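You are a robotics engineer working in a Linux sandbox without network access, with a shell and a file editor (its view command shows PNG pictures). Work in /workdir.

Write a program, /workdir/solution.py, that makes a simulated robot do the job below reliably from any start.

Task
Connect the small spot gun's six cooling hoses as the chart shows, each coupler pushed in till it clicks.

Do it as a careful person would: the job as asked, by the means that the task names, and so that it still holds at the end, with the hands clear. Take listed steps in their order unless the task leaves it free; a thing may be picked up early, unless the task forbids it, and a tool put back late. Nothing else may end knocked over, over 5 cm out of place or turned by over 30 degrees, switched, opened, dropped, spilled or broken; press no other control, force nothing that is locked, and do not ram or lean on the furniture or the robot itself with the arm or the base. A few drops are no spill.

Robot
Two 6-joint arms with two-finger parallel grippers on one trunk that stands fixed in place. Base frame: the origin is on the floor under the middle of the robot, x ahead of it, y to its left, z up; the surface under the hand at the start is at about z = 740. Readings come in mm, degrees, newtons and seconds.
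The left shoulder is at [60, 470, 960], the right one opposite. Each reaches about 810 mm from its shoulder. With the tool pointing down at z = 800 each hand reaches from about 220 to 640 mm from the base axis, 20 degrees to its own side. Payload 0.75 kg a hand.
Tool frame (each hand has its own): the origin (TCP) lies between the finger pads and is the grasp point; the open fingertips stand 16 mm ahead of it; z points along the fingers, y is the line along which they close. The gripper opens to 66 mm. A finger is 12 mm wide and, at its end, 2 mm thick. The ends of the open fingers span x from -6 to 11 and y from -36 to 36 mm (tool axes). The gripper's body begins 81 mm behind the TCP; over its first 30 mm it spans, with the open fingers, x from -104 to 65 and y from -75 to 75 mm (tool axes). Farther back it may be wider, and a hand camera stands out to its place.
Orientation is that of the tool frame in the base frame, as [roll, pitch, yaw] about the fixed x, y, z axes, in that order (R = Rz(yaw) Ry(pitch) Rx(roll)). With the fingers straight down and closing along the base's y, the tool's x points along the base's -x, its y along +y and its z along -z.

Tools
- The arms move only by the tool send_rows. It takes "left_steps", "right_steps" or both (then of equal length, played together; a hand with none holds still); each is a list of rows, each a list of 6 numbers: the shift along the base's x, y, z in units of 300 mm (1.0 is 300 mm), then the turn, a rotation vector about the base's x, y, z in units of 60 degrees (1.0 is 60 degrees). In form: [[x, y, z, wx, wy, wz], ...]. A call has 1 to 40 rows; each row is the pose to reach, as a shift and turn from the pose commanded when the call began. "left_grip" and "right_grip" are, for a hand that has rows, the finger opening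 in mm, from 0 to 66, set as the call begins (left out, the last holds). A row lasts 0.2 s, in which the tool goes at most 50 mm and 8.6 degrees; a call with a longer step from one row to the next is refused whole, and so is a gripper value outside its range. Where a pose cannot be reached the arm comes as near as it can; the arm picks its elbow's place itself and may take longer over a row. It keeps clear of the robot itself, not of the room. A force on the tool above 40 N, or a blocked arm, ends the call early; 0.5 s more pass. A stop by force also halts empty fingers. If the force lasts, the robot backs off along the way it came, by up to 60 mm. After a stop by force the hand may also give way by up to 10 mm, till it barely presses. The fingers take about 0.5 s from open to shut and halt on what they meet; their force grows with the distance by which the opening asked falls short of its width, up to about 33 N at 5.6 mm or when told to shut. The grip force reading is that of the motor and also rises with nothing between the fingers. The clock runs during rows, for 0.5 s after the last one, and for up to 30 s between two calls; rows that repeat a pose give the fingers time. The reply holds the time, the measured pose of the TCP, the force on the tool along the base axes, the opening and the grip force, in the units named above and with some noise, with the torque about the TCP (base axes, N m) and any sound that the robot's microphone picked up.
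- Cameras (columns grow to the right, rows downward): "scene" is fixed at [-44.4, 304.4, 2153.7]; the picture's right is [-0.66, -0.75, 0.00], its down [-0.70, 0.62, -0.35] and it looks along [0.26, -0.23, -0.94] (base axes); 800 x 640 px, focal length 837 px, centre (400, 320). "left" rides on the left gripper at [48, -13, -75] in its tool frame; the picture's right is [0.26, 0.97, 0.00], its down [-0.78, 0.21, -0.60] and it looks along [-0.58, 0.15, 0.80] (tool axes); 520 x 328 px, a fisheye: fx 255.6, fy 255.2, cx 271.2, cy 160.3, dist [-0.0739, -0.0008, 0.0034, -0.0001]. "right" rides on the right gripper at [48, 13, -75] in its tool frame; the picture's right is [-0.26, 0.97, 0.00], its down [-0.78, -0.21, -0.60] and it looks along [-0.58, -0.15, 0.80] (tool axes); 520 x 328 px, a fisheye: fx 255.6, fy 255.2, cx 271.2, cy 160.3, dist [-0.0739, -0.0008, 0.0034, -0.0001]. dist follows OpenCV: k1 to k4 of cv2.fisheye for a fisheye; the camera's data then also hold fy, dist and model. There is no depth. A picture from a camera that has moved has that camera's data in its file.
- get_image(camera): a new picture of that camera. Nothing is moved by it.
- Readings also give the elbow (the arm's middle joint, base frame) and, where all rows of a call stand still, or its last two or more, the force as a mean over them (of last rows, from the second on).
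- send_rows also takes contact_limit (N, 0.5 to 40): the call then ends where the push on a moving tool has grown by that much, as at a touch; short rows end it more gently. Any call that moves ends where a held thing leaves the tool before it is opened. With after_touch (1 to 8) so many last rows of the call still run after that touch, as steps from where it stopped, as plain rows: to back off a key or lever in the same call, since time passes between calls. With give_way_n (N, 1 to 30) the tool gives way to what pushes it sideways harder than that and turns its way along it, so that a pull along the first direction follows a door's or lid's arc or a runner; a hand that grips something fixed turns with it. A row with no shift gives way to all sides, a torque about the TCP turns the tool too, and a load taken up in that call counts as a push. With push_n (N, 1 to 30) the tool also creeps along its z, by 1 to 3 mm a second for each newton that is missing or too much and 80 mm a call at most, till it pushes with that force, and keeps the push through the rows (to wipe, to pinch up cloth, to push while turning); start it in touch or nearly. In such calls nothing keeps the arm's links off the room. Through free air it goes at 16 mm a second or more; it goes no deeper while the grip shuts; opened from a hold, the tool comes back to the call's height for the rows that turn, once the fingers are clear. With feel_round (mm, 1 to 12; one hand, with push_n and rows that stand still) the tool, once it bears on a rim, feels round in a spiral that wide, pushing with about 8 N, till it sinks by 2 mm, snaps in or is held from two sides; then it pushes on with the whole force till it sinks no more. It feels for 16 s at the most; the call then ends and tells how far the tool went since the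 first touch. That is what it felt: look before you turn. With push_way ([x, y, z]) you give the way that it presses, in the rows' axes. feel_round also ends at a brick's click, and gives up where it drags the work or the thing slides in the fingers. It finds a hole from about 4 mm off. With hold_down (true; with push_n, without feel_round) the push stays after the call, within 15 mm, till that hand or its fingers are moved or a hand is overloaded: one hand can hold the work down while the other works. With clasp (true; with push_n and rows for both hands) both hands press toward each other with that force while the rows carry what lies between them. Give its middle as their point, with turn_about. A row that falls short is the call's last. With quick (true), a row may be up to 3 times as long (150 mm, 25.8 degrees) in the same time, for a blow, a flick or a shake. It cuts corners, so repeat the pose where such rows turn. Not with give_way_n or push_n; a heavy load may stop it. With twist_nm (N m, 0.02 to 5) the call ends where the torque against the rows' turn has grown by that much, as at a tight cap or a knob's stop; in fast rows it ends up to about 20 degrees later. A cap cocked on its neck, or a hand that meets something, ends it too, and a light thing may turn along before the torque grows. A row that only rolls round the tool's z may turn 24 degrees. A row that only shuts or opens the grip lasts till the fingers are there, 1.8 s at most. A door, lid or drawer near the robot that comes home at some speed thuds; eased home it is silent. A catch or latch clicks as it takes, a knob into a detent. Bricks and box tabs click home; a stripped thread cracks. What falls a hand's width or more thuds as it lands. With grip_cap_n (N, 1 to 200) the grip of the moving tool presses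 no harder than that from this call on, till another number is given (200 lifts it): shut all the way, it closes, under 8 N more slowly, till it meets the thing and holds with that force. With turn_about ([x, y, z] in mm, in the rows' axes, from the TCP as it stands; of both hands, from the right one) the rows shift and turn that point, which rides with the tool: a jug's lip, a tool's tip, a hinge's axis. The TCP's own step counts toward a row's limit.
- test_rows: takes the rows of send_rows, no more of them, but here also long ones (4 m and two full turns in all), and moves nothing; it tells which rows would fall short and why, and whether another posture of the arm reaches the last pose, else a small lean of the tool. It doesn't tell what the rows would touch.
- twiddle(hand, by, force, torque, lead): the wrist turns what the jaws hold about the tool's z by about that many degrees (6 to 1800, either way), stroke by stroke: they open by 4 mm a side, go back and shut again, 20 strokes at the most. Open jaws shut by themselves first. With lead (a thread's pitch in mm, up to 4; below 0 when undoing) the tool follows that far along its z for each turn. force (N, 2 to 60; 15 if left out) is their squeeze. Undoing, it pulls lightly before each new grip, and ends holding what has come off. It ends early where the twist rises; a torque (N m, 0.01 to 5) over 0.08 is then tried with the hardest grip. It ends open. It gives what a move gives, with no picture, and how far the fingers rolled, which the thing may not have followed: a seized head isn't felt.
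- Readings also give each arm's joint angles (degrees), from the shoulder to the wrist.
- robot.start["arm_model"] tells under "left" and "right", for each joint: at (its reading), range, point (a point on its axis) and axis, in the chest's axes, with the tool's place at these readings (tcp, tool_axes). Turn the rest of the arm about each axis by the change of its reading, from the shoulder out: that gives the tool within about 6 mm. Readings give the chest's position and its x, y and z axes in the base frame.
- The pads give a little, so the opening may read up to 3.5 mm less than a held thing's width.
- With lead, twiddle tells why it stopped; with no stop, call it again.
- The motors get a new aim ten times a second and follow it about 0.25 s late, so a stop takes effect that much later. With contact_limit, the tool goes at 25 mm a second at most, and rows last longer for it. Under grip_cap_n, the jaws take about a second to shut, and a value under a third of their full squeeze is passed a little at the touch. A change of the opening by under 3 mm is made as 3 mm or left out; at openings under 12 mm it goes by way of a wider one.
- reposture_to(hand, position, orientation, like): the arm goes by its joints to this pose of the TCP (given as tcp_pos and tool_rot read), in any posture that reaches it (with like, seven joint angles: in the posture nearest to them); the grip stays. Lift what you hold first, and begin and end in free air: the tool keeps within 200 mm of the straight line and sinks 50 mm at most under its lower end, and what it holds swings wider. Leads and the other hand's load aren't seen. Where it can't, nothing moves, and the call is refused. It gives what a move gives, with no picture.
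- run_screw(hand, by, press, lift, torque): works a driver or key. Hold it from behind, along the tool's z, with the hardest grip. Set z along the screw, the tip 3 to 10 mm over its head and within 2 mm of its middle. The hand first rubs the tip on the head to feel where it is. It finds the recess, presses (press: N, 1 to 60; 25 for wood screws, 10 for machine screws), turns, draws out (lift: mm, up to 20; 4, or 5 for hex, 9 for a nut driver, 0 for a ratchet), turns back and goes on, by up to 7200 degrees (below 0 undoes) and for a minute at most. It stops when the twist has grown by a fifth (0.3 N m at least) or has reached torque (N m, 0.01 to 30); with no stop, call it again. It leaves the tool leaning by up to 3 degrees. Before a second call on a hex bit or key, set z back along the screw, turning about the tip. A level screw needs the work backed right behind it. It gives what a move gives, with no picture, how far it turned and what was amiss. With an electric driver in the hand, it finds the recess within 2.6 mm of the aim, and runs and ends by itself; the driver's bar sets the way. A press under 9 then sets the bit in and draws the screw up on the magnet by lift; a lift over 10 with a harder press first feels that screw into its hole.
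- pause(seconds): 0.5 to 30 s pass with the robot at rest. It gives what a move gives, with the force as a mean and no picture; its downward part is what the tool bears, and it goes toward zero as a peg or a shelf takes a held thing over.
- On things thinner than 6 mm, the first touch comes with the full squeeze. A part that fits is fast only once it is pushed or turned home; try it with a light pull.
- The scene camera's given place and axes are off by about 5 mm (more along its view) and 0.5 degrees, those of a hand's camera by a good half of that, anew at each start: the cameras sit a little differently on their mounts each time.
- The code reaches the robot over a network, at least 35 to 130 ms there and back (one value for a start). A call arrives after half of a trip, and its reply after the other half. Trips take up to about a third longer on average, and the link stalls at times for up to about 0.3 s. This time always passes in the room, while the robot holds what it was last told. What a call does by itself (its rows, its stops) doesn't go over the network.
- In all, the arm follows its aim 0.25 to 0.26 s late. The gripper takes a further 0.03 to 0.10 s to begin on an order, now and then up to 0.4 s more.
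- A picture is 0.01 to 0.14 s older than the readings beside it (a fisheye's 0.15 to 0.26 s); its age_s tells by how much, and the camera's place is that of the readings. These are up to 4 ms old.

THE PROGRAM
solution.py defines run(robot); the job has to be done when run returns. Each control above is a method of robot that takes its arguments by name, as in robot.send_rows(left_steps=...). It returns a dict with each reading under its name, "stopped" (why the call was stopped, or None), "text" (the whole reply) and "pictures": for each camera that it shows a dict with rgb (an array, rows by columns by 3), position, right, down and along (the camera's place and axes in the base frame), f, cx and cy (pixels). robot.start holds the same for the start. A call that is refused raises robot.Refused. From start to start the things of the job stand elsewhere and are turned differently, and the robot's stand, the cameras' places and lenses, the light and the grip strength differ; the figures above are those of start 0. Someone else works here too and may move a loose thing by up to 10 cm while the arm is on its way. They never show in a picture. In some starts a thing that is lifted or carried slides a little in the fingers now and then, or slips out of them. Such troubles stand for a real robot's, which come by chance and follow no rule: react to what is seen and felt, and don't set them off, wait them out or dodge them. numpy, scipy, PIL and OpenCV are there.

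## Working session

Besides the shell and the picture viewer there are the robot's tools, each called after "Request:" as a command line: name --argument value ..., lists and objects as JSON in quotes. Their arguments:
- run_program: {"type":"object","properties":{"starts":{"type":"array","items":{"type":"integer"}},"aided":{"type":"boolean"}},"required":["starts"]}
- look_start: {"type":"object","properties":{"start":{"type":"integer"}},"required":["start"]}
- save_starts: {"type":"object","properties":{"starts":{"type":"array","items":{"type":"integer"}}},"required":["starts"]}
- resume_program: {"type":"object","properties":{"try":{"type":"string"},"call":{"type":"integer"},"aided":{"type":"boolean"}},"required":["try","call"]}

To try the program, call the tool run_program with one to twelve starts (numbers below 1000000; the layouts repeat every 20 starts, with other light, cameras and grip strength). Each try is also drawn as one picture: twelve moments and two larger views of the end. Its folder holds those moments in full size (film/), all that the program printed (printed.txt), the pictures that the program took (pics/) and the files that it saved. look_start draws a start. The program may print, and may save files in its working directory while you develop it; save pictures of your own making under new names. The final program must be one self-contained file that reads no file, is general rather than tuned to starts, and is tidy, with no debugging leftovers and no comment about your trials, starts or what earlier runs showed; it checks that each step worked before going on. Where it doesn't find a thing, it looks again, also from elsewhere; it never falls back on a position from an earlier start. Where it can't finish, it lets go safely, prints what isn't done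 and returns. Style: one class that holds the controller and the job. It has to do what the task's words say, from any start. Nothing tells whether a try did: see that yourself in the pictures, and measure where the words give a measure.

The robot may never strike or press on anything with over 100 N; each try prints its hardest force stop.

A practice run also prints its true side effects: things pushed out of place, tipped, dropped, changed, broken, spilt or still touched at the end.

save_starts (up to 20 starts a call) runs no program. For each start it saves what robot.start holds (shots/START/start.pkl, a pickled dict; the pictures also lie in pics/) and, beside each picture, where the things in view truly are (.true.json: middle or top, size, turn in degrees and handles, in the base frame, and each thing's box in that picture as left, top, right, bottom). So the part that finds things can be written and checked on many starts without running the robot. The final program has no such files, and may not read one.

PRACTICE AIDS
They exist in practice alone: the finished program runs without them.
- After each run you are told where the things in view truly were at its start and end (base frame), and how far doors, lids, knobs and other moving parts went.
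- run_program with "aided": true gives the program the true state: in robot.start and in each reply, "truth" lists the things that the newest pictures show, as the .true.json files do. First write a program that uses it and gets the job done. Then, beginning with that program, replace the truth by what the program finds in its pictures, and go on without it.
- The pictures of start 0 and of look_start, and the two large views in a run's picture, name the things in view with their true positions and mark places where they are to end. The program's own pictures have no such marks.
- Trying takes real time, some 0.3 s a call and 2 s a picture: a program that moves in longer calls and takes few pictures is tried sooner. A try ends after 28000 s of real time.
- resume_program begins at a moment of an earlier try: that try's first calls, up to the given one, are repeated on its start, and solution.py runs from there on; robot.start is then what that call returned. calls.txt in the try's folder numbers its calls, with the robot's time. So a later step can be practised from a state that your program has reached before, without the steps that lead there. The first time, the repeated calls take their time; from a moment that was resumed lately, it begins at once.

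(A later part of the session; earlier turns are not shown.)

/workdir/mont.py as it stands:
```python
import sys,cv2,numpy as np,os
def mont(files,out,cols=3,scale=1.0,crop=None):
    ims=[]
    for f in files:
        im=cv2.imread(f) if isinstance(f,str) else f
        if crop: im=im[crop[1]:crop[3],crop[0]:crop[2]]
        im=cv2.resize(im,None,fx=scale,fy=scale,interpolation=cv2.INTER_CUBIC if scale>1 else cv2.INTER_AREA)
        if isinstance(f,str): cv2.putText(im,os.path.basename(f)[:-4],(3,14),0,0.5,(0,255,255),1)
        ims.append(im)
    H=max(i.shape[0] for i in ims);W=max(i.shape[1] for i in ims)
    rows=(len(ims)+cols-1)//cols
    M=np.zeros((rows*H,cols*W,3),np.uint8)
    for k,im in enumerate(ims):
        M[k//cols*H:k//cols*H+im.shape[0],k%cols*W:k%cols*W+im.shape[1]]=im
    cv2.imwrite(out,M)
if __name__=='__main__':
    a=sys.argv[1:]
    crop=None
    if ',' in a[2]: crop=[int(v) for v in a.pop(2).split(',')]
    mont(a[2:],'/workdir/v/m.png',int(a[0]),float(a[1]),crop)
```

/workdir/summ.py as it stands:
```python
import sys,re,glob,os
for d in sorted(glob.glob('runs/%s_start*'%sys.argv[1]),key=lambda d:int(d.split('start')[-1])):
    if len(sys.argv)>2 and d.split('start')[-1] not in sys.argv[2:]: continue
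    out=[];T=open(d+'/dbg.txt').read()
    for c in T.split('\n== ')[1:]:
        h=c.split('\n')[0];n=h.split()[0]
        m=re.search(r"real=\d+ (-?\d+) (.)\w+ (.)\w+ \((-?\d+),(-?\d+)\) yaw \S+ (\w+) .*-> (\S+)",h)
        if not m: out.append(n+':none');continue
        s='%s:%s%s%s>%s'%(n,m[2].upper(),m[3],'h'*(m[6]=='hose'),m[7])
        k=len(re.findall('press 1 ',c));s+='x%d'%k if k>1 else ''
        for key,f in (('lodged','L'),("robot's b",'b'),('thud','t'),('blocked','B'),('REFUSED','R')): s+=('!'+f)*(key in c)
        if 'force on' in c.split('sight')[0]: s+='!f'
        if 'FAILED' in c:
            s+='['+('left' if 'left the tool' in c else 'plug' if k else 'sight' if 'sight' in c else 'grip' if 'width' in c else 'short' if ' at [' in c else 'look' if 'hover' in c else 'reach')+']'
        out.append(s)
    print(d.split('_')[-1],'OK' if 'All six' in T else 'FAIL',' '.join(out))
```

View /workdir/v/m.png

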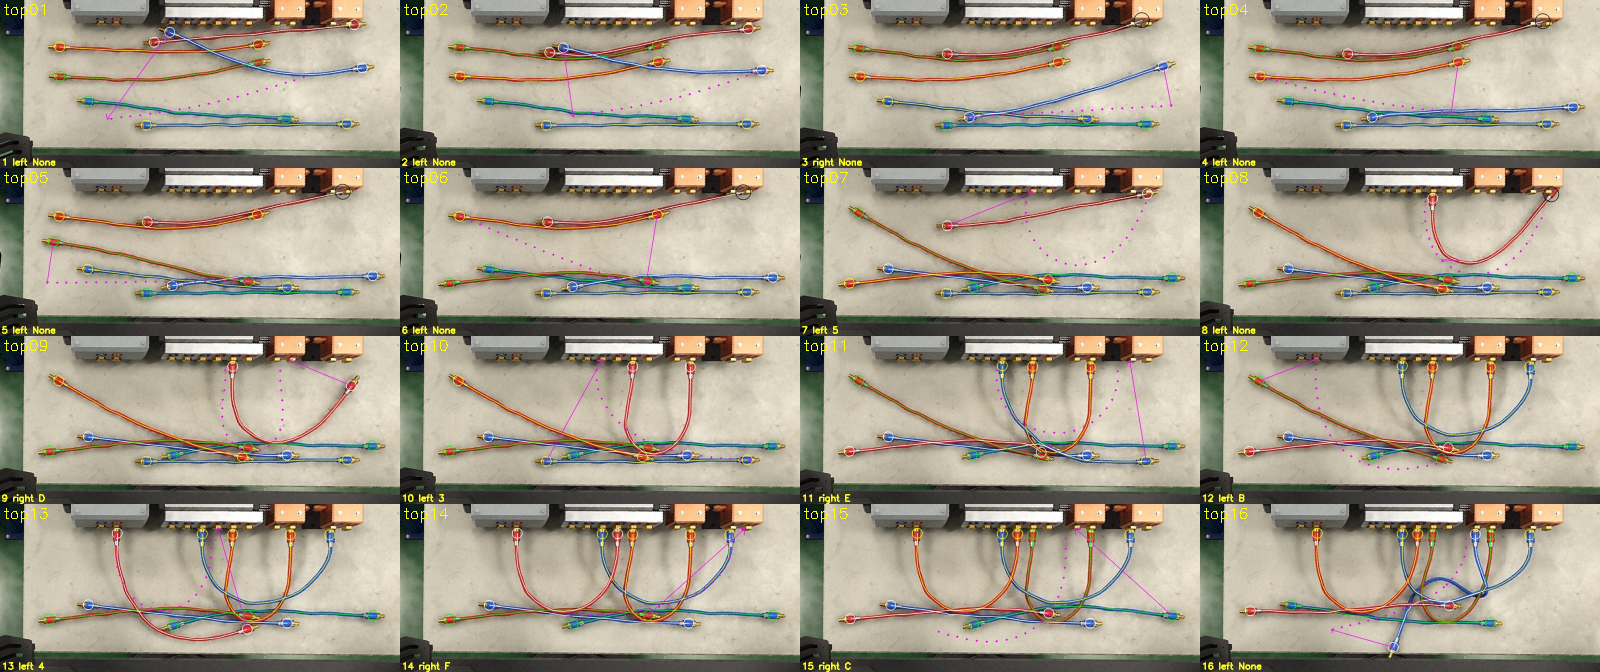

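Request:
run_program --starts '[222,224,225,226,227,228,229,231,232,234,236,239]'

```text
start 222: the program ran to its end; ended at 863 s after 515 calls; force stops 14, the hardest at 40 N; side effects: none; picture: runs/051_start222/film.png
truly, at the start (base frame, mm): blue cooling hose middle [262.0, -101.0, 745.0]; blue hose coupler middle [249.0, 149.0, 748.0], turned 3.0 degrees; blue hose coupler middle [275.0, -351.0, 748.0], turned 3.0 degrees; blue cooling hose middle [305.0, 81.0, 745.0]; blue hose coupler middle [336.0, 329.0, 748.0], turned -7.0 degrees; blue hose coupler middle [278.0, -167.0, 748.0], turned -7.0 degrees; blue cooling hose middle [312.0, -88.0, 747.0]; blue hose coupler middle [275.0, 159.0, 749.0], turned -74.0 degrees; blue hose coupler middle [328.0, -337.0, 748.0], turned 5.0 degrees; red cooling hose middle [384.0, 109.0, 745.0]; red hose coupler middle [446.0, 351.0, 748.0], turned -17.0 degrees; red hose coupler middle [335.0, -136.0, 748.0], turned -12.0 degrees; red cooling hose middle [470.0, -122.0, 745.0]; red hose coupler middle [467.0, 128.0, 748.0], turned 1.0 degrees; red hose coupler middle [473.0, -372.0, 748.0], turned 1.0 degrees; red cooling hose middle [427.0, -91.0, 745.0]
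truly, at the end (base frame, mm): blue cooling hose middle [349.0, -101.0, 780.0]; blue hose coupler middle [472.0, 4.0, 802.0], turned -87.0 degrees; blue hose coupler middle [472.0, -205.0, 802.0], turned -91.0 degrees; blue cooling hose middle [348.0, 125.0, 774.0]; blue hose coupler middle [472.0, 206.0, 802.0], turned -77.0 degrees; blue hose coupler middle [472.0, 40.0, 802.0], turned -88.0 degrees; blue cooling hose middle [365.0, -181.0, 779.0]; blue hose coupler middle [472.0, -32.0, 802.0], turned -55.0 degrees; blue hose coupler middle [472.0, -335.0, 802.0], turned -91.0 degrees; red cooling hose middle [355.0, 50.0, 771.0]; red hose coupler middle [472.0, 170.0, 802.0], turned -89.0 degrees; red hose coupler middle [472.0, -68.0, 802.0], turned -92.0 degrees; red cooling hose middle [354.0, -256.0, 771.0]; red hose coupler middle [472.0, -140.0, 802.0], turned -89.0 degrees; red hose coupler middle [472.0, -371.0, 802.0], turned -93.0 degrees; red cooling hose middle [346.0, -172.0, 777.0]
All six hoses are connected.

start 224: the program ran to its end; ended at 1347 s after 769 calls; force stops 34, the hardest at 40 N; side effects: none; picture: runs/051_start224/film.png
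truly, at the start (base frame, mm): blue cooling hose middle [238.0, -33.0, 745.0]; blue hose coupler middle [213.0, 216.0, 748.0], turned 6.0 degrees; blue hose coupler middle [263.0, -282.0, 748.0], turned 6.0 degrees; blue cooling hose middle [255.0, 110.0, 745.0]; blue hose coupler middle [233.0, 360.0, 748.0], turned 5.0 degrees; blue hose coupler middle [277.0, -139.0, 748.0], turned 5.0 degrees; blue cooling hose middle [351.0, -161.0, 745.0]; blue hose coupler middle [302.0, 84.0, 748.0], turned 8.0 degrees; blue hose coupler middle [404.0, -405.0, 748.0], turned 7.0 degrees; red cooling hose middle [372.0, -71.0, 747.0]; red hose coupler middle [431.0, 171.0, 748.0], turned -11.0 degrees; red hose coupler middle [301.0, -310.0, 749.0], turned 168.0 degrees; red cooling hose middle [352.0, 31.0, 748.0]; red hose coupler middle [314.0, 278.0, 748.0], turned 7.0 degrees; red hose coupler middle [400.0, -214.0, 749.0], turned -75.0 degrees; red cooling hose middle [464.0, 138.0, 745.0]
truly, at the end (base frame, mm): blue cooling hose middle [361.0, -134.0, 788.0]; blue hose coupler middle [471.0, 18.0, 802.0], turned -90.0 degrees; blue hose coupler middle [471.0, -285.0, 802.0], turned -91.0 degrees; blue cooling hose middle [347.0, 174.0, 776.0]; blue hose coupler middle [472.0, 256.0, 802.0], turned -89.0 degrees; blue hose coupler middle [471.0, 90.0, 803.0], turned -89.0 degrees; blue cooling hose middle [352.0, -52.0, 771.0]; blue hose coupler middle [472.0, 54.0, 802.0], turned 70.0 degrees; blue hose coupler middle [472.0, -155.0, 802.0], turned -92.0 degrees; red cooling hose middle [351.0, -207.0, 780.0]; red hose coupler middle [472.0, -90.0, 802.0], turned -90.0 degrees; red hose coupler middle [472.0, -321.0, 802.0], turned -90.0 degrees; red cooling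 hose middle [346.0, -125.0, 773.0]; red hose coupler middle [472.0, -54.0, 802.0], turned -90.0 degrees; red hose coupler middle [472.0, -191.0, 802.0], turned -120.0 degrees; red cooling hose middle [354.0, 100.0, 775.0]
All six hoses are connected.

start 225: the program ran to its end; ended at 1150 s after 618 calls; force stops 19, the hardest at 40 N; side effects: none; picture: runs/051_start225/film.png
truly, at the start (base frame, mm): blue cooling hose middle [310.0, -26.0, 749.0]; blue hose coupler middle [389.0, 205.0, 749.0], turned 154.0 degrees; blue hose coupler middle [296.0, -273.0, 748.0], turned 0.0 degrees; blue cooling hose middle [297.0, 171.0, 745.0]; blue hose coupler middle [272.0, 420.0, 748.0], turned 1.0 degrees; blue hose coupler middle [323.0, -77.0, 748.0], turned 3.0 degrees; blue cooling hose middle [351.0, -13.0, 745.0]; blue hose coupler middle [357.0, 237.0, 748.0], turned 6.0 degrees; blue hose coupler middle [347.0, -263.0, 748.0], turned 1.0 degrees; red cooling hose middle [406.0, 184.0, 745.0]; red hose coupler middle [420.0, 434.0, 748.0], turned -2.0 degrees; red hose coupler middle [392.0, -65.0, 748.0], turned -3.0 degrees; red cooling hose middle [471.0, -109.0, 745.0]; red hose coupler middle [486.0, 140.0, 748.0], turned 15.0 degrees; red hose coupler middle [427.0, -355.0, 748.0], turned -12.0 degrees; red cooling hose middle [436.0, -113.0, 747.0]
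truly, at the end (base frame, mm): blue cooling hose middle [400.0, 3.0, 776.0]; blue hose coupler middle [521.0, 104.0, 802.0], turned 87.0 degrees; blue hose coupler middle [522.0, -105.0, 802.0], turned 91.0 degrees; blue cooling hose middle [413.0, -84.0, 785.0]; blue hose coupler middle [522.0, 68.0, 802.0], turned -89.0 degrees; blue hose coupler middle [522.0, -235.0, 802.0], turned -122.0 degrees; blue cooling hose middle [398.0, 223.0, 772.0]; blue hose coupler middle [522.0, 306.0, 802.0], turned -28.0 degrees; blue hose coupler middle [522.0, 140.0, 802.0], turned -95.0 degrees; red cooling hose middle [393.0, -75.0, 786.0]; red hose coupler middle [522.0, -4.0, 802.0], turned -93.0 degrees; red hose coupler middle [521.0, -141.0, 802.0], turned 89.0 degrees; red cooling hose middle [407.0, -133.0, 778.0]; red hose coupler middle [522.0, -40.0, 801.0], turned -87.0 degrees; red hose coupler middle [522.0, -271.0, 802.0], turned 168.0 degrees; red cooling hose middle [409.0, 154.0, 781.0]
All six hoses are connected.

start 226: the program ran to its end; ended at 823 s after 492 calls; force stops 18, the hardest at 40 N; side effects: none; picture: runs/051_start226/film.png
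truly, at the start (base frame, mm): blue cooling hose middle [224.0, -25.0, 745.0]; blue hose coupler middle [207.0, 224.0, 748.0], turned 12.0 degrees; blue hose coupler middle [219.0, -274.0, 748.0], turned -1.0 degrees; blue cooling hose middle [254.0, 108.0, 745.0]; blue hose coupler middle [246.0, 358.0, 748.0], turned 7.0 degrees; blue hose coupler middle [255.0, -142.0, 748.0], turned 2.0 degrees; blue cooling hose middle [386.0, -68.0, 745.0]; blue hose coupler middle [455.0, 172.0, 748.0], turned -12.0 degrees; blue hose coupler middle [321.0, -309.0, 748.0], turned -10.0 degrees; red cooling hose middle [312.0, 45.0, 745.0]; red hose coupler middle [292.0, 294.0, 748.0], turned 4.0 degrees; red hose coupler middle [331.0, -204.0, 748.0], turned -179.0 degrees; red cooling hose middle [365.0, -61.0, 748.0]; red hose coupler middle [314.0, 183.0, 748.0], turned 21.0 degrees; red hose coupler middle [389.0, -309.0, 748.0], turned 2.0 degrees; red cooling hose middle [416.0, -24.0, 748.0]
truly, at the end (base frame, mm): blue cooling hose middle [351.0, -52.0, 773.0]; blue hose coupler middle [472.0, 54.0, 802.0], turned -89.0 degrees; blue hose coupler middle [472.0, -155.0, 802.0], turned -93.0 degrees; blue cooling hose middle [362.0, -134.0, 787.0]; blue hose coupler middle [471.0, 18.0, 803.0], turned -91.0 degrees; blue hose coupler middle [471.0, -285.0, 802.0], turned -92.0 degrees; blue cooling hose middle [348.0, 173.0, 773.0]; blue hose coupler middle [471.0, 256.0, 802.0], turned 89.0 degrees; blue hose coupler middle [472.0, 90.0, 802.0], turned 87.0 degrees; red cooling hose middle [353.0, 99.0, 779.0]; red hose coupler middle [472.0, 220.0, 802.0], turned -90.0 degrees; red hose coupler middle [472.0, -18.0, 802.0], turned -89.0 degrees; red cooling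 hose middle [346.0, -121.0, 774.0]; red hose coupler middle [472.0, -54.0, 802.0], turned -90.0 degrees; red hose coupler middle [472.0, -191.0, 802.0], turned -92.0 degrees; red cooling hose middle [355.0, -205.0, 771.0]
All six hoses are connected.

start 227: the program ran to its end; ended at 938 s after 538 calls; force stops 20, the hardest at 40 N; side effects: none; picture: runs/051_start227/film.png
truly, at the start (base frame, mm): blue cooling hose middle [244.0, -104.0, 745.0]; blue hose coupler middle [244.0, 146.0, 748.0], turned 0.0 degrees; blue hose coupler middle [245.0, -354.0, 748.0], turned 0.0 degrees; blue cooling hose middle [272.0, 108.0, 745.0]; blue hose coupler middle [277.0, 358.0, 748.0], turned -1.0 degrees; blue hose coupler middle [268.0, -142.0, 748.0], turned -1.0 degrees; blue cooling hose middle [301.0, -150.0, 745.0]; blue hose coupler middle [311.0, 100.0, 748.0], turned -1.0 degrees; blue hose coupler middle [292.0, -400.0, 748.0], turned -1.0 degrees; red cooling hose middle [468.0, 13.0, 745.0]; red hose coupler middle [475.0, 263.0, 748.0], turned 0.0 degrees; red hose coupler middle [458.0, -237.0, 748.0], turned -2.0 degrees; red cooling hose middle [505.0, -129.0, 747.0]; red hose coupler middle [487.0, 120.0, 748.0], turned 5.0 degrees; red hose coupler middle [522.0, -378.0, 749.0], turned -84.0 degrees; red cooling hose middle [371.0, 99.0, 745.0]
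truly, at the end (base frame, mm): blue cooling hose middle [349.0, -50.0, 781.0]; blue hose coupler middle [472.0, 54.0, 802.0], turned -88.0 degrees; blue hose coupler middle [472.0, -155.0, 802.0], turned -89.0 degrees; blue cooling hose middle [348.0, 173.0, 774.0]; blue hose coupler middle [472.0, 256.0, 802.0], turned -49.0 degrees; blue hose coupler middle [472.0, 90.0, 802.0], turned -89.0 degrees; blue cooling hose middle [363.0, -135.0, 778.0]; blue hose coupler middle [471.0, 18.0, 802.0], turned -88.0 degrees; blue hose coupler middle [470.0, -285.0, 802.0], turned 151.0 degrees; red cooling hose middle [345.0, -121.0, 777.0]; red hose coupler middle [472.0, -54.0, 802.0], turned -89.0 degrees; red hose coupler middle [471.0, -191.0, 802.0], turned 94.0 degrees; red cooling hose middle [355.0, -204.0, 771.0]; red hose coupler middle [472.0, -90.0, 802.0], turned 87.0 degrees; red hose coupler middle [472.0, -321.0, 802.0], turned -104.0 degrees; red cooling hose middle [355.0, 99.0, 775.0]
All six hoses are connected.

start 228: the program ran to its end; ended at 938 s after 563 calls; force stops 21, the hardest at 40 N; side effects: none; picture: runs/051_start228/film.png
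truly, at the start (base frame, mm): blue cooling hose middle [280.0, -22.0, 745.0]; blue hose coupler middle [278.0, 228.0, 748.0], turned 0.0 degrees; blue hose coupler middle [281.0, -272.0, 748.0], turned 0.0 degrees; blue cooling hose middle [321.0, 150.0, 745.0]; blue hose coupler middle [311.0, 400.0, 748.0], turned 2.0 degrees; blue hose coupler middle [331.0, -99.0, 748.0], turned 2.0 degrees; blue cooling hose middle [466.0, -14.0, 749.0]; blue hose coupler middle [491.0, 234.0, 750.0], turned 173.0 degrees; blue hose coupler middle [451.0, -263.0, 748.0], turned -3.0 degrees; red cooling hose middle [427.0, 209.0, 748.0]; red hose coupler middle [390.0, 455.0, 748.0], turned -1.0 degrees; red hose coupler middle [488.0, -33.0, 749.0], turned -163.0 degrees; red cooling hose middle [478.0, 129.0, 747.0]; red hose coupler middle [521.0, 375.0, 748.0], turned -3.0 degrees; red hose coupler middle [423.0, -115.0, 748.0], turned -9.0 degrees; red cooling hose middle [495.0, 150.0, 745.0]
truly, at the end (base frame, mm): blue cooling hose middle [398.0, 52.0, 787.0]; blue hose coupler middle [522.0, 154.0, 802.0], turned -58.0 degrees; blue hose coupler middle [522.0, -55.0, 802.0], turned -88.0 degrees; blue cooling hose middle [398.0, 272.0, 773.0]; blue hose coupler middle [522.0, 356.0, 802.0], turned -90.0 degrees; blue hose coupler middle [522.0, 190.0, 802.0], turned 90.0 degrees; blue cooling hose middle [412.0, -33.0, 785.0]; blue hose coupler middle [522.0, 118.0, 802.0], turned -90.0 degrees; blue hose coupler middle [521.0, -185.0, 802.0], turned -91.0 degrees; red cooling hose middle [393.0, -24.0, 785.0]; red hose coupler middle [522.0, 46.0, 802.0], turned -91.0 degrees; red hose coupler middle [522.0, -91.0, 802.0], turned -91.0 degrees; red cooling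 hose middle [413.0, 183.0, 773.0]; red hose coupler middle [522.0, 320.0, 802.0], turned 92.0 degrees; red hose coupler middle [522.0, 81.0, 802.0], turned 91.0 degrees; red cooling hose middle [432.0, -53.0, 788.0]
All six hoses are connected.

start 229: the program ran to its end; ended at 1116 s after 651 calls; force stops 18, the hardest at 40 N; side effects: none; picture: runs/051_start229/film.png
truly, at the start (base frame, mm): blue cooling hose middle [251.0, -143.0, 745.0]; blue hose coupler middle [217.0, 105.0, 748.0], turned 8.0 degrees; blue hose coupler middle [285.0, -390.0, 748.0], turned 8.0 degrees; blue cooling hose middle [253.0, 56.0, 745.0]; blue hose coupler middle [234.0, 306.0, 748.0], turned 4.0 degrees; blue hose coupler middle [271.0, -193.0, 748.0], turned 4.0 degrees; blue cooling hose middle [454.0, -168.0, 751.0]; blue hose coupler middle [468.0, 78.0, 748.0], turned -4.0 degrees; blue hose coupler middle [394.0, -408.0, 748.0], turned 144.0 degrees; red cooling hose middle [300.0, 68.0, 745.0]; red hose coupler middle [272.0, 317.0, 748.0], turned 7.0 degrees; red hose coupler middle [328.0, -180.0, 748.0], turned 7.0 degrees; red cooling hose middle [411.0, -146.0, 748.0]; red hose coupler middle [365.0, 100.0, 748.0], turned 14.0 degrees; red hose coupler middle [460.0, -391.0, 749.0], turned -75.0 degrees; red cooling hose middle [441.0, 103.0, 745.0]
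truly, at the end (base frame, mm): blue cooling hose middle [349.0, -49.0, 780.0]; blue hose coupler middle [472.0, 54.0, 802.0], turned -64.0 degrees; blue hose coupler middle [472.0, -155.0, 802.0], turned -91.0 degrees; blue cooling hose middle [348.0, 173.0, 773.0]; blue hose coupler middle [472.0, 256.0, 802.0], turned -89.0 degrees; blue hose coupler middle [472.0, 90.0, 802.0], turned -89.0 degrees; blue cooling hose middle [369.0, -139.0, 777.0]; blue hose coupler middle [472.0, 18.0, 802.0], turned 91.0 degrees; blue hose coupler middle [472.0, -285.0, 801.0], turned 90.0 degrees; red cooling hose middle [346.0, -123.0, 774.0]; red hose coupler middle [472.0, -54.0, 802.0], turned -88.0 degrees; red hose coupler middle [472.0, -191.0, 802.0], turned 101.0 degrees; red cooling hose middle [352.0, -205.0, 778.0]; red hose coupler middle [472.0, -90.0, 802.0], turned -88.0 degrees; red hose coupler middle [471.0, -321.0, 802.0], turned -91.0 degrees; red cooling hose middle [356.0, 101.0, 771.0]
All six hoses are connected.

start 231: the program ran to its end; ended at 1122 s after 648 calls; force stops 28, the hardest at 40 N; side effects: none; picture: runs/051_start231/film.png
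truly, at the start (base frame, mm): blue cooling hose middle [285.0, -91.0, 745.0]; blue hose coupler middle [276.0, 159.0, 748.0], turned 2.0 degrees; blue hose coupler middle [295.0, -340.0, 748.0], turned 2.0 degrees; blue cooling hose middle [309.0, -3.0, 745.0]; blue hose coupler middle [307.0, 247.0, 748.0], turned 1.0 degrees; blue hose coupler middle [311.0, -253.0, 748.0], turned 1.0 degrees; blue cooling hose middle [360.0, -57.0, 745.0]; blue hose coupler middle [358.0, 194.0, 748.0], turned 0.0 degrees; blue hose coupler middle [361.0, -307.0, 748.0], turned 0.0 degrees; red cooling hose middle [397.0, 20.0, 745.0]; red hose coupler middle [418.0, 269.0, 748.0], turned -4.0 degrees; red hose coupler middle [376.0, -229.0, 748.0], turned -4.0 degrees; red cooling hose middle [480.0, -134.0, 745.0]; red hose coupler middle [525.0, 111.0, 748.0], turned -12.0 degrees; red hose coupler middle [418.0, -376.0, 748.0], turned -16.0 degrees; red cooling hose middle [488.0, -43.0, 748.0]
truly, at the end (base frame, mm): blue cooling hose middle [399.0, -97.0, 776.0]; blue hose coupler middle [522.0, -205.0, 802.0], turned 90.0 degrees; blue hose coupler middle [522.0, 3.0, 802.0], turned -96.0 degrees; blue cooling hose middle [398.0, 121.0, 774.0]; blue hose coupler middle [521.0, 206.0, 803.0], turned -91.0 degrees; blue hose coupler middle [522.0, 40.0, 802.0], turned -91.0 degrees; blue cooling hose middle [415.0, -184.0, 777.0]; blue hose coupler middle [522.0, -32.0, 802.0], turned -87.0 degrees; blue hose coupler middle [522.0, -335.0, 802.0], turned -91.0 degrees; red cooling hose middle [395.0, -172.0, 778.0]; red hose coupler middle [522.0, -104.0, 802.0], turned -91.0 degrees; red hose coupler middle [522.0, -241.0, 802.0], turned -91.0 degrees; red cooling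 hose middle [404.0, -256.0, 771.0]; red hose coupler middle [522.0, -140.0, 802.0], turned -88.0 degrees; red hose coupler middle [522.0, -371.0, 802.0], turned -167.0 degrees; red cooling hose middle [404.0, 51.0, 772.0]
All six hoses are connected.

start 232: the program ran to its end; ended at 883 s after 523 calls; force stops 18, the hardest at 40 N; side effects: none; picture: runs/051_start232/film.png
truly, at the start (base frame, mm): blue cooling hose middle [214.0, -92.0, 745.0]; blue hose coupler middle [213.0, 158.0, 748.0], turned 0.0 degrees; blue hose coupler middle [214.0, -342.0, 748.0], turned 0.0 degrees; blue cooling hose middle [272.0, 83.0, 745.0]; blue hose coupler middle [259.0, 333.0, 748.0], turned 3.0 degrees; blue hose coupler middle [284.0, -167.0, 748.0], turned 3.0 degrees; blue cooling hose middle [333.0, -113.0, 745.0]; blue hose coupler middle [306.0, 135.0, 748.0], turned 6.0 degrees; blue hose coupler middle [359.0, -362.0, 748.0], turned 6.0 degrees; red cooling hose middle [422.0, 187.0, 748.0]; red hose coupler middle [378.0, 433.0, 748.0], turned 13.0 degrees; red hose coupler middle [441.0, -61.0, 748.0], turned -2.0 degrees; red cooling hose middle [417.0, 15.0, 745.0]; red hose coupler middle [433.0, 264.0, 748.0], turned 7.0 degrees; red hose coupler middle [405.0, -234.0, 748.0], turned 0.0 degrees; red cooling hose middle [462.0, 106.0, 745.0]
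truly, at the end (base frame, mm): blue cooling hose middle [363.0, -82.0, 785.0]; blue hose coupler middle [472.0, 68.0, 802.0], turned -89.0 degrees; blue hose coupler middle [472.0, -235.0, 802.0], turned -91.0 degrees; blue cooling hose middle [347.0, 223.0, 776.0]; blue hose coupler middle [472.0, 306.0, 802.0], turned -88.0 degrees; blue hose coupler middle [472.0, 140.0, 802.0], turned -88.0 degrees; blue cooling hose middle [351.0, 0.0, 773.0]; blue hose coupler middle [472.0, 104.0, 802.0], turned -89.0 degrees; blue hose coupler middle [472.0, -105.0, 802.0], turned -90.0 degrees; red cooling hose middle [343.0, -75.0, 785.0]; red hose coupler middle [471.0, -4.0, 802.0], turned -89.0 degrees; red hose coupler middle [472.0, -141.0, 802.0], turned -90.0 degrees; red cooling hose middle [353.0, 149.0, 775.0]; red hose coupler middle [472.0, 270.0, 802.0], turned -90.0 degrees; red hose coupler middle [471.0, 32.0, 802.0], turned -91.0 degrees; red cooling hose middle [355.0, -155.0, 772.0]
All six hoses are connected.

start 234: the program ran to its end; ended at 1228 s after 655 calls; force stops 18, the hardest at 40 N; side effects: gh blue hose b on the floor; gh blue hose a is still touched; picture: runs/051_start234/film.png
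truly, at the start (base frame, mm): blue cooling hose middle [261.0, -72.0, 746.0]; blue hose coupler middle [217.0, 171.0, 749.0], turned -71.0 degrees; blue hose coupler middle [246.0, -319.0, 748.0], turned -12.0 degrees; blue cooling hose middle [219.0, 23.0, 745.0]; blue hose coupler middle [236.0, 272.0, 748.0], turned -3.0 degrees; blue hose coupler middle [210.0, -225.0, 748.0], turned -1.0 degrees; blue cooling hose middle [302.0, -53.0, 745.0]; blue hose coupler middle [293.0, 197.0, 748.0], turned 9.0 degrees; blue hose coupler middle [302.0, -303.0, 748.0], turned 3.0 degrees; red cooling hose middle [426.0, 120.0, 745.0]; red hose coupler middle [422.0, 370.0, 748.0], turned 4.0 degrees; red hose coupler middle [430.0, -130.0, 748.0], turned 1.0 degrees; red cooling hose middle [369.0, -5.0, 745.0]; red hose coupler middle [377.0, 245.0, 748.0], turned 6.0 degrees; red hose coupler middle [361.0, -255.0, 748.0], turned -1.0 degrees; red cooling hose middle [418.0, 34.0, 749.0]
truly, at the end (base frame, mm): blue cooling hose middle [348.0, -50.0, 784.0]; blue hose coupler middle [472.0, -155.0, 802.0], turned 90.0 degrees; blue hose coupler middle [471.0, 54.0, 802.0], turned 89.0 degrees; blue cooling hose middle [153.0, 202.0, 74.0]; blue cooling hose middle [365.0, -131.0, 778.0]; blue hose coupler middle [472.0, 18.0, 802.0], turned -85.0 degrees; blue hose coupler middle [472.0, -285.0, 802.0], turned -94.0 degrees; red cooling hose middle [355.0, -205.0, 771.0]; red hose coupler middle [472.0, -90.0, 802.0], turned -6.0 degrees; red hose coupler middle [472.0, -321.0, 802.0], turned 93.0 degrees; red cooling hose middle [357.0, 85.0, 775.0]; red hose coupler middle [472.0, 220.0, 802.0], turned -88.0 degrees; red hose coupler middle [471.0, -18.0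, 802.0], turned -89.0 degrees; red cooling hose middle [352.0, -82.0, 786.0]; red hose coupler middle [471.0, -54.0, 802.0], turned -90.0 degrees; red hose coupler middle [471.0, -191.0, 802.0], turned 94.0 degrees
Not connected: 1-A

start 236: the program ran to its end; ended at 1241 s after 683 calls; force stops 21, the hardest at 40 N; side effects: none; picture: runs/051_start236/film.png
truly, at the start (base frame, mm): blue cooling hose middle [255.0, -139.0, 745.0]; blue hose coupler middle [277.0, 110.0, 748.0], turned -5.0 degrees; blue hose coupler middle [248.0, -389.0, 748.0], turned 3.0 degrees; blue cooling hose middle [237.0, -56.0, 746.0]; blue hose coupler middle [261.0, 192.0, 748.0], turned 176.0 degrees; blue hose coupler middle [222.0, -306.0, 749.0], turned -5.0 degrees; blue cooling hose middle [298.0, 6.0, 745.0]; blue hose coupler middle [304.0, 256.0, 748.0], turned -1.0 degrees; blue hose coupler middle [292.0, -244.0, 748.0], turned -1.0 degrees; red cooling hose middle [342.0, 73.0, 745.0]; red hose coupler middle [346.0, 323.0, 748.0], turned 0.0 degrees; red hose coupler middle [339.0, -177.0, 748.0], turned 0.0 degrees; red cooling hose middle [419.0, -99.0, 745.0]; red hose coupler middle [367.0, 145.0, 748.0], turned 15.0 degrees; red hose coupler middle [460.0, -346.0, 748.0], turned 8.0 degrees; red cooling hose middle [424.0, -43.0, 748.0]
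truly, at the end (base frame, mm): blue cooling hose middle [362.0, -134.0, 786.0]; blue hose coupler middle [471.0, 18.0, 802.0], turned -81.0 degrees; blue hose coupler middle [472.0, -285.0, 802.0], turned -91.0 degrees; blue cooling hose middle [351.0, -63.0, 775.0]; blue hose coupler middle [472.0, 54.0, 802.0], turned -88.0 degrees; blue hose coupler middle [472.0, -155.0, 802.0], turned -114.0 degrees; blue cooling hose middle [348.0, 172.0, 773.0]; blue hose coupler middle [472.0, 256.0, 802.0], turned 89.0 degrees; blue hose coupler middle [472.0, 89.0, 802.0], turned 90.0 degrees; red cooling hose middle [358.0, 87.0, 772.0]; red hose coupler middle [471.0, 220.0, 802.0], turned 89.0 degrees; red hose coupler middle [472.0, -18.0, 802.0], turned 91.0 degrees; red cooling hose middle [354.0, -206.0, 771.0]; red hose coupler middle [471.0, -90.0, 801.0], turned 11.0 degrees; red hose coupler middle [472.0, -321.0, 802.0], turned 92.0 degrees; red cooling hose middle [351.0, -91.0, 778.0]
All six hoses are connected.

start 239: the program ran to its end; ended at 1383 s after 747 calls; force stops 20, the hardest at 44 N; side effects: none; picture: runs/051_start239/film.png
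truly, at the start (base frame, mm): blue cooling hose middle [269.0, 30.0, 745.0]; blue hose coupler middle [266.0, 280.0, 748.0], turned 1.0 degrees; blue hose coupler middle [272.0, -220.0, 748.0], turned 1.0 degrees; blue cooling hose middle [340.0, 97.0, 745.0]; blue hose coupler middle [354.0, 347.0, 748.0], turned 0.0 degrees; blue hose coupler middle [330.0, -152.0, 748.0], turned 0.0 degrees; blue cooling hose middle [387.0, -137.0, 748.0]; blue hose coupler middle [350.0, 110.0, 748.0], turned 3.0 degrees; blue hose coupler middle [435.0, -382.0, 748.0], turned 19.0 degrees; red cooling hose middle [386.0, 44.0, 745.0]; red hose coupler middle [391.0, 293.0, 748.0], turned -2.0 degrees; red hose coupler middle [378.0, -206.0, 748.0], turned 4.0 degrees; red cooling hose middle [438.0, 11.0, 745.0]; red hose coupler middle [431.0, 261.0, 748.0], turned 4.0 degrees; red hose coupler middle [445.0, -238.0, 748.0], turned 5.0 degrees; red cooling hose middle [477.0, 103.0, 745.0]
truly, at the end (base frame, mm): blue cooling hose middle [402.0, 15.0, 774.0]; blue hose coupler middle [522.0, 104.0, 802.0], turned -87.0 degrees; blue hose coupler middle [521.0, -105.0, 801.0], turned 178.0 degrees; blue cooling hose middle [398.0, 222.0, 773.0]; blue hose coupler middle [522.0, 306.0, 802.0], turned -85.0 degrees; blue hose coupler middle [522.0, 140.0, 802.0], turned -90.0 degrees; blue cooling hose middle [414.0, -83.0, 785.0]; blue hose coupler middle [522.0, 68.0, 802.0], turned 95.0 degrees; blue hose coupler middle [522.0, -235.0, 802.0], turned -89.0 degrees; red cooling hose middle [393.0, -73.0, 785.0]; red hose coupler middle [521.0, -4.0, 802.0], turned 85.0 degrees; red hose coupler middle [522.0, -141.0, 802.0], turned -90.0 degrees; red cooling hose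 middle [400.0, -154.0, 783.0]; red hose coupler middle [521.0, -40.0, 802.0], turned 95.0 degrees; red hose coupler middle [521.0, -271.0, 802.0], turned -78.0 degrees; red cooling hose middle [406.0, 152.0, 771.0]
All six hoses are connected.
```

```bash
cd /workdir && python3 summ.py 051 && python3 mont.py 4 0.5 $(ls runs/051_start234/top*.jpg | head -24)
```

```text
start222 OK 1:Rb>~ 2:Rr>~ 3:Rr>~ 4:Rrh>~ 5:Rr>F 6:Rr>6 7:Rr>5 8:Rr>D 9:Lr>4 10:Lr>B 11:Lb>3 12:Rb>E 13:Lb>2 14:Rb>C 15:Lb>A 16:Lb>1!R[look] 17:Lbh>~ 18:Lb>1x2
start224 OK 1:Rr>~ 2:Lr>~ 3:Lr>~ 4:Rr>4 5:Lrh>~ 6:Lr>B 7:Lb>2[grip] 8:Rb>2 9:Rb>C 10:Rr>F 11:Rr>6!b[short] 12:Rr>6[grip] 13:Rrh>~ 14:Rr>6!b[short] 15:Rrh>~ 16:Rr>6!b[short] 17:Rr>6[grip] 18:Rr>F~!L!f 19:Rr>D 20:Lr>5x2 21:Rr>F 22:Rr>6 23:Rb>E 24:Lb>3!b 25:Lb>A 26:Lb>1[grip] 27:Lbh>~ 28:Lbh>~ 29:Lb>1
start225 OK 1:Lb>~ 2:Lr>~ 3:Lr>~ 4:Rr>~ 5:Rr>F 6:Lr>6 7:Lb>A 8:Lbh>~ 9:Lb>1 10:Rr>D[sight] 11:Lr>B 12:Lr>4!R[look] 13:Rr>4[sight] 14:Lrh>~ 15:Lr>4[grip] 16:Lrh>~ 17:Lr>4 18:Rb>C 19:Lb>2!f[short] 20:Lb>2 21:Rb>E 22:Lb>3 23:Rrh>~[grip] 24:Rr>D 25:Lr>5
start226 OK 1:Rr>~ 2:Rr>~ 3:Lr>~ 4:Rr>~ 5:Lb>A 6:Lb>1 7:Rr>F 8:Rr>6 9:Rb>C 10:Lb>2 11:Rr>D 12:Rr>5 13:Rr>4 14:Lr>B 15:Rb>E 16:Lb>3x2
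start227 OK 1:Rr>~ 2:Lr>~ 3:Rr>~ 4:Rr>~ 5:Rr>6!f 6:Rr>F 7:Rr>D 8:Lr>5 9:Rb>E 10:Lb>3 11:Rr>4[sight] 12:Rr>4 13:Lr>B 14:Rb>C[grip] 15:Lb>A 16:Lb>1[sight] 17:Lb>1 18:Lb>2 19:Rb>C
start228 OK 1:Rr>~!R!f 2:Rr>~!f 3:Rb>~ 4:Lb>~ 5:Rr>~ 6:Rr>F[reach] 7:Rr>F 8:Lr>6x2 9:Lr>B 10:Lrh>~ 11:Lr>4 12:Rb>E 13:Lb>3 14:Rr>Dx2 15:Lr>5 16:Lb>2 17:Rb>C 18:Lb>1 19:Lb>A
start229 OK 1:Rr>~ 2:Rr>~ 3:Rr>~ 4:Lb>~ 5:Rr>4 6:Lr>B 7:Rb>E 8:Lb>3[short] 9:Rb>3[look] 10:Rbh>~ 11:Lb>3[short] 12:Rb>3 13:Rr>D 14:Lr>5 15:Rr>6 16:Rr>F 17:Rb>C!b[short] 18:Rb>2x3 19:Rb>Cx2 20:Lb>A 21:Lb>1!b[sight] 22:Lbh>~ 23:Lb>1
start231 OK 1:Lr>~ 2:Rr>~ 3:Lr>~ 4:Rr>~ 5:Rr>F 6:Rr>6 7:Lb>3 8:Rb>Ex2!L 9:Rr>4 10:Lr>B 11:Rb>C 12:Lb>2[short] 13:Rb>2[sight] 14:Rbh>~ 15:Rb>C~!L 16:Rb>2 17:Rb>C 18:Rr>D[short] 19:Rr>D[short] 20:Rr>D 21:Rr>5 22:Rb>1 23:Lb>A
start232 OK 1:Rb>~ 2:Rr>~ 3:Lr>~ 4:Lr>~ 5:Rr>F 6:Rr>6 7:Lb>2 8:Rb>C 9:Lr>4 10:Lr>B 11:Lb>3 12:Rb>E 13:Rr>~ 14:Rr>Dx2 15:Lr>5 16:Lb>A 17:Lbh>~ 18:Lb>1
start234 FAIL 1:Rr>~ 2:Lr>~ 3:Rr>~ 4:Rr>F 5:Rr>6 6:Rr>Dx2 7:Lr>5x3 8:Lb>3 9:Rb>E 10:Lr>B 11:Rr>4 12:Lb>2[short] 13:Rb>C 14:Lb>2[grip] 15:Rbh>~[grip] 16:Rbh>~!B[grip] 17:Lb>2[short] 18:Lbh>~[grip] 19:Lbh>~[grip] 20:Lbh>~ 21:Lb>2!t!f[short] 22:Rb>C~!L 23:Lb>2 24:Rb>C 25:none 26:none 27:none 28:none 29:none 30:none
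start236 OK 1:Lr>~ 2:Lr>~ 3:Rr>~[left] 4:Lr>~ 5:Rr>~ 6:Rr>F 7:Rr>6 8:Rr>D 9:Lr>5[sight] 10:Lr>5!R[sight] 11:Lrh>~ 12:Lrh>~ 13:Lr>5 14:Lrh>~ 15:Lr>4!f[left] 16:Lr>4 17:Lr>B 18:Rb>C!b 19:Lb>2 20:Lb>3x2 21:Rb>E 22:Lb>A 23:Lbh>~ 24:Lb>1!b[short] 25:Lb>1x2
start239 OK 1:Lb>~ 2:Rr>~ 3:Lr>~ 4:Lr>~ 5:Lr>B 6:Rr>4 7:Rb>C 8:Lb>2 9:Lb>A 10:Lb>1[left] 11:Lb>1[short] 12:Rbh>~ 13:Lbh>~[grip] 14:Lbh>~[grip] 15:Lb>1[short] 16:Lbh>~[grip] 17:Lb>A~!L 18:Lb>1[sight] 19:Lbh>~!f 20:Lb>3[short] 21:Rb>E 22:Lb>3!R[sight] 23:Rbh>~ 24:Lb>3 25:Rr>F 26:Rr>6 27:Rr>D 28:Lr>5 29:Lb>Ax2 30:Lb>1
```

View /workdir/v/m.png

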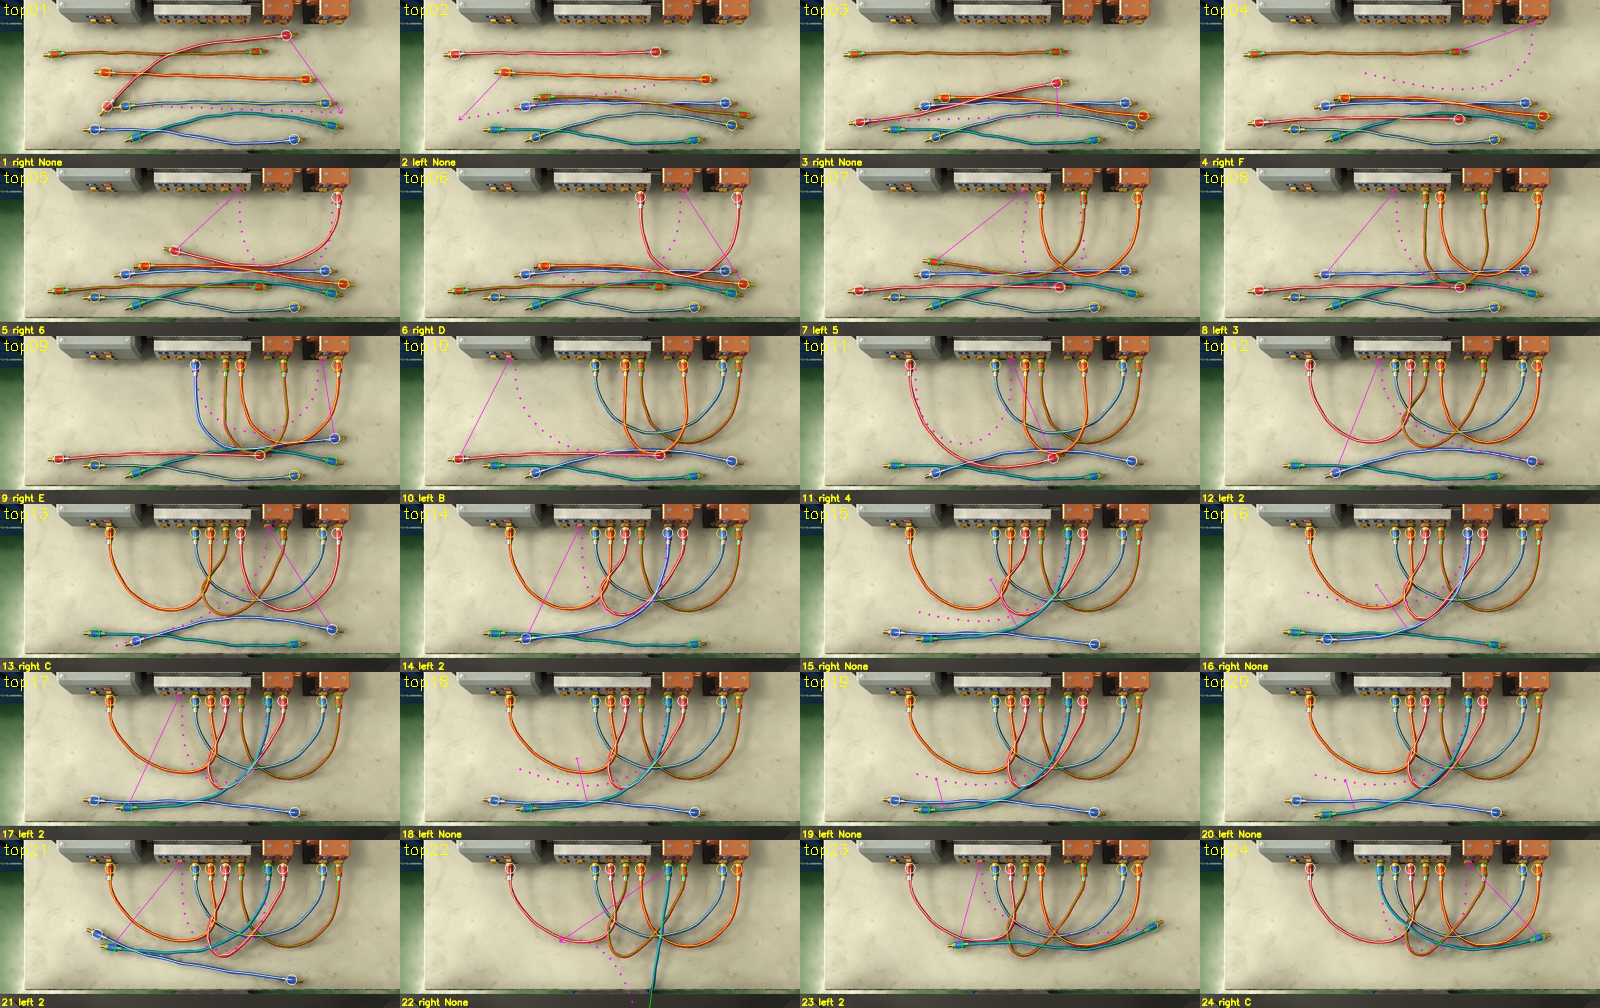

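```bash
cd /workdir && grep -n "" runs/051_start234/printed.txt | awk -F: 'BEGIN{p=0} /CYCLE|cycle|^[0-9]+:==/{ } {print}' | sed -n '1,5p'; grep -n "plan\|PLAN" runs/051_start234/printed.txt | head -40; ls runs/051_start234 | grep "^f\(1[2-9]\|2[01]\)"
```

```text
1:Not connected: 1-A
f12_049.jpg
f12_050.jpg
f13_051.jpg
f13_052.jpg
f13_053.jpg
f13_054.jpg
f14_055.jpg
f14_056.jpg
f15_057.jpg
f15_058.jpg
f16_059.jpg
f16_060.jpg
f17_061.jpg
f17_062.jpg
f18_063.jpg
f18_064.jpg
f19_065.jpg
f19_066.jpg
f20_067.jpg
f20_068.jpg
f21_069.jpg
f21_070.jpg
```

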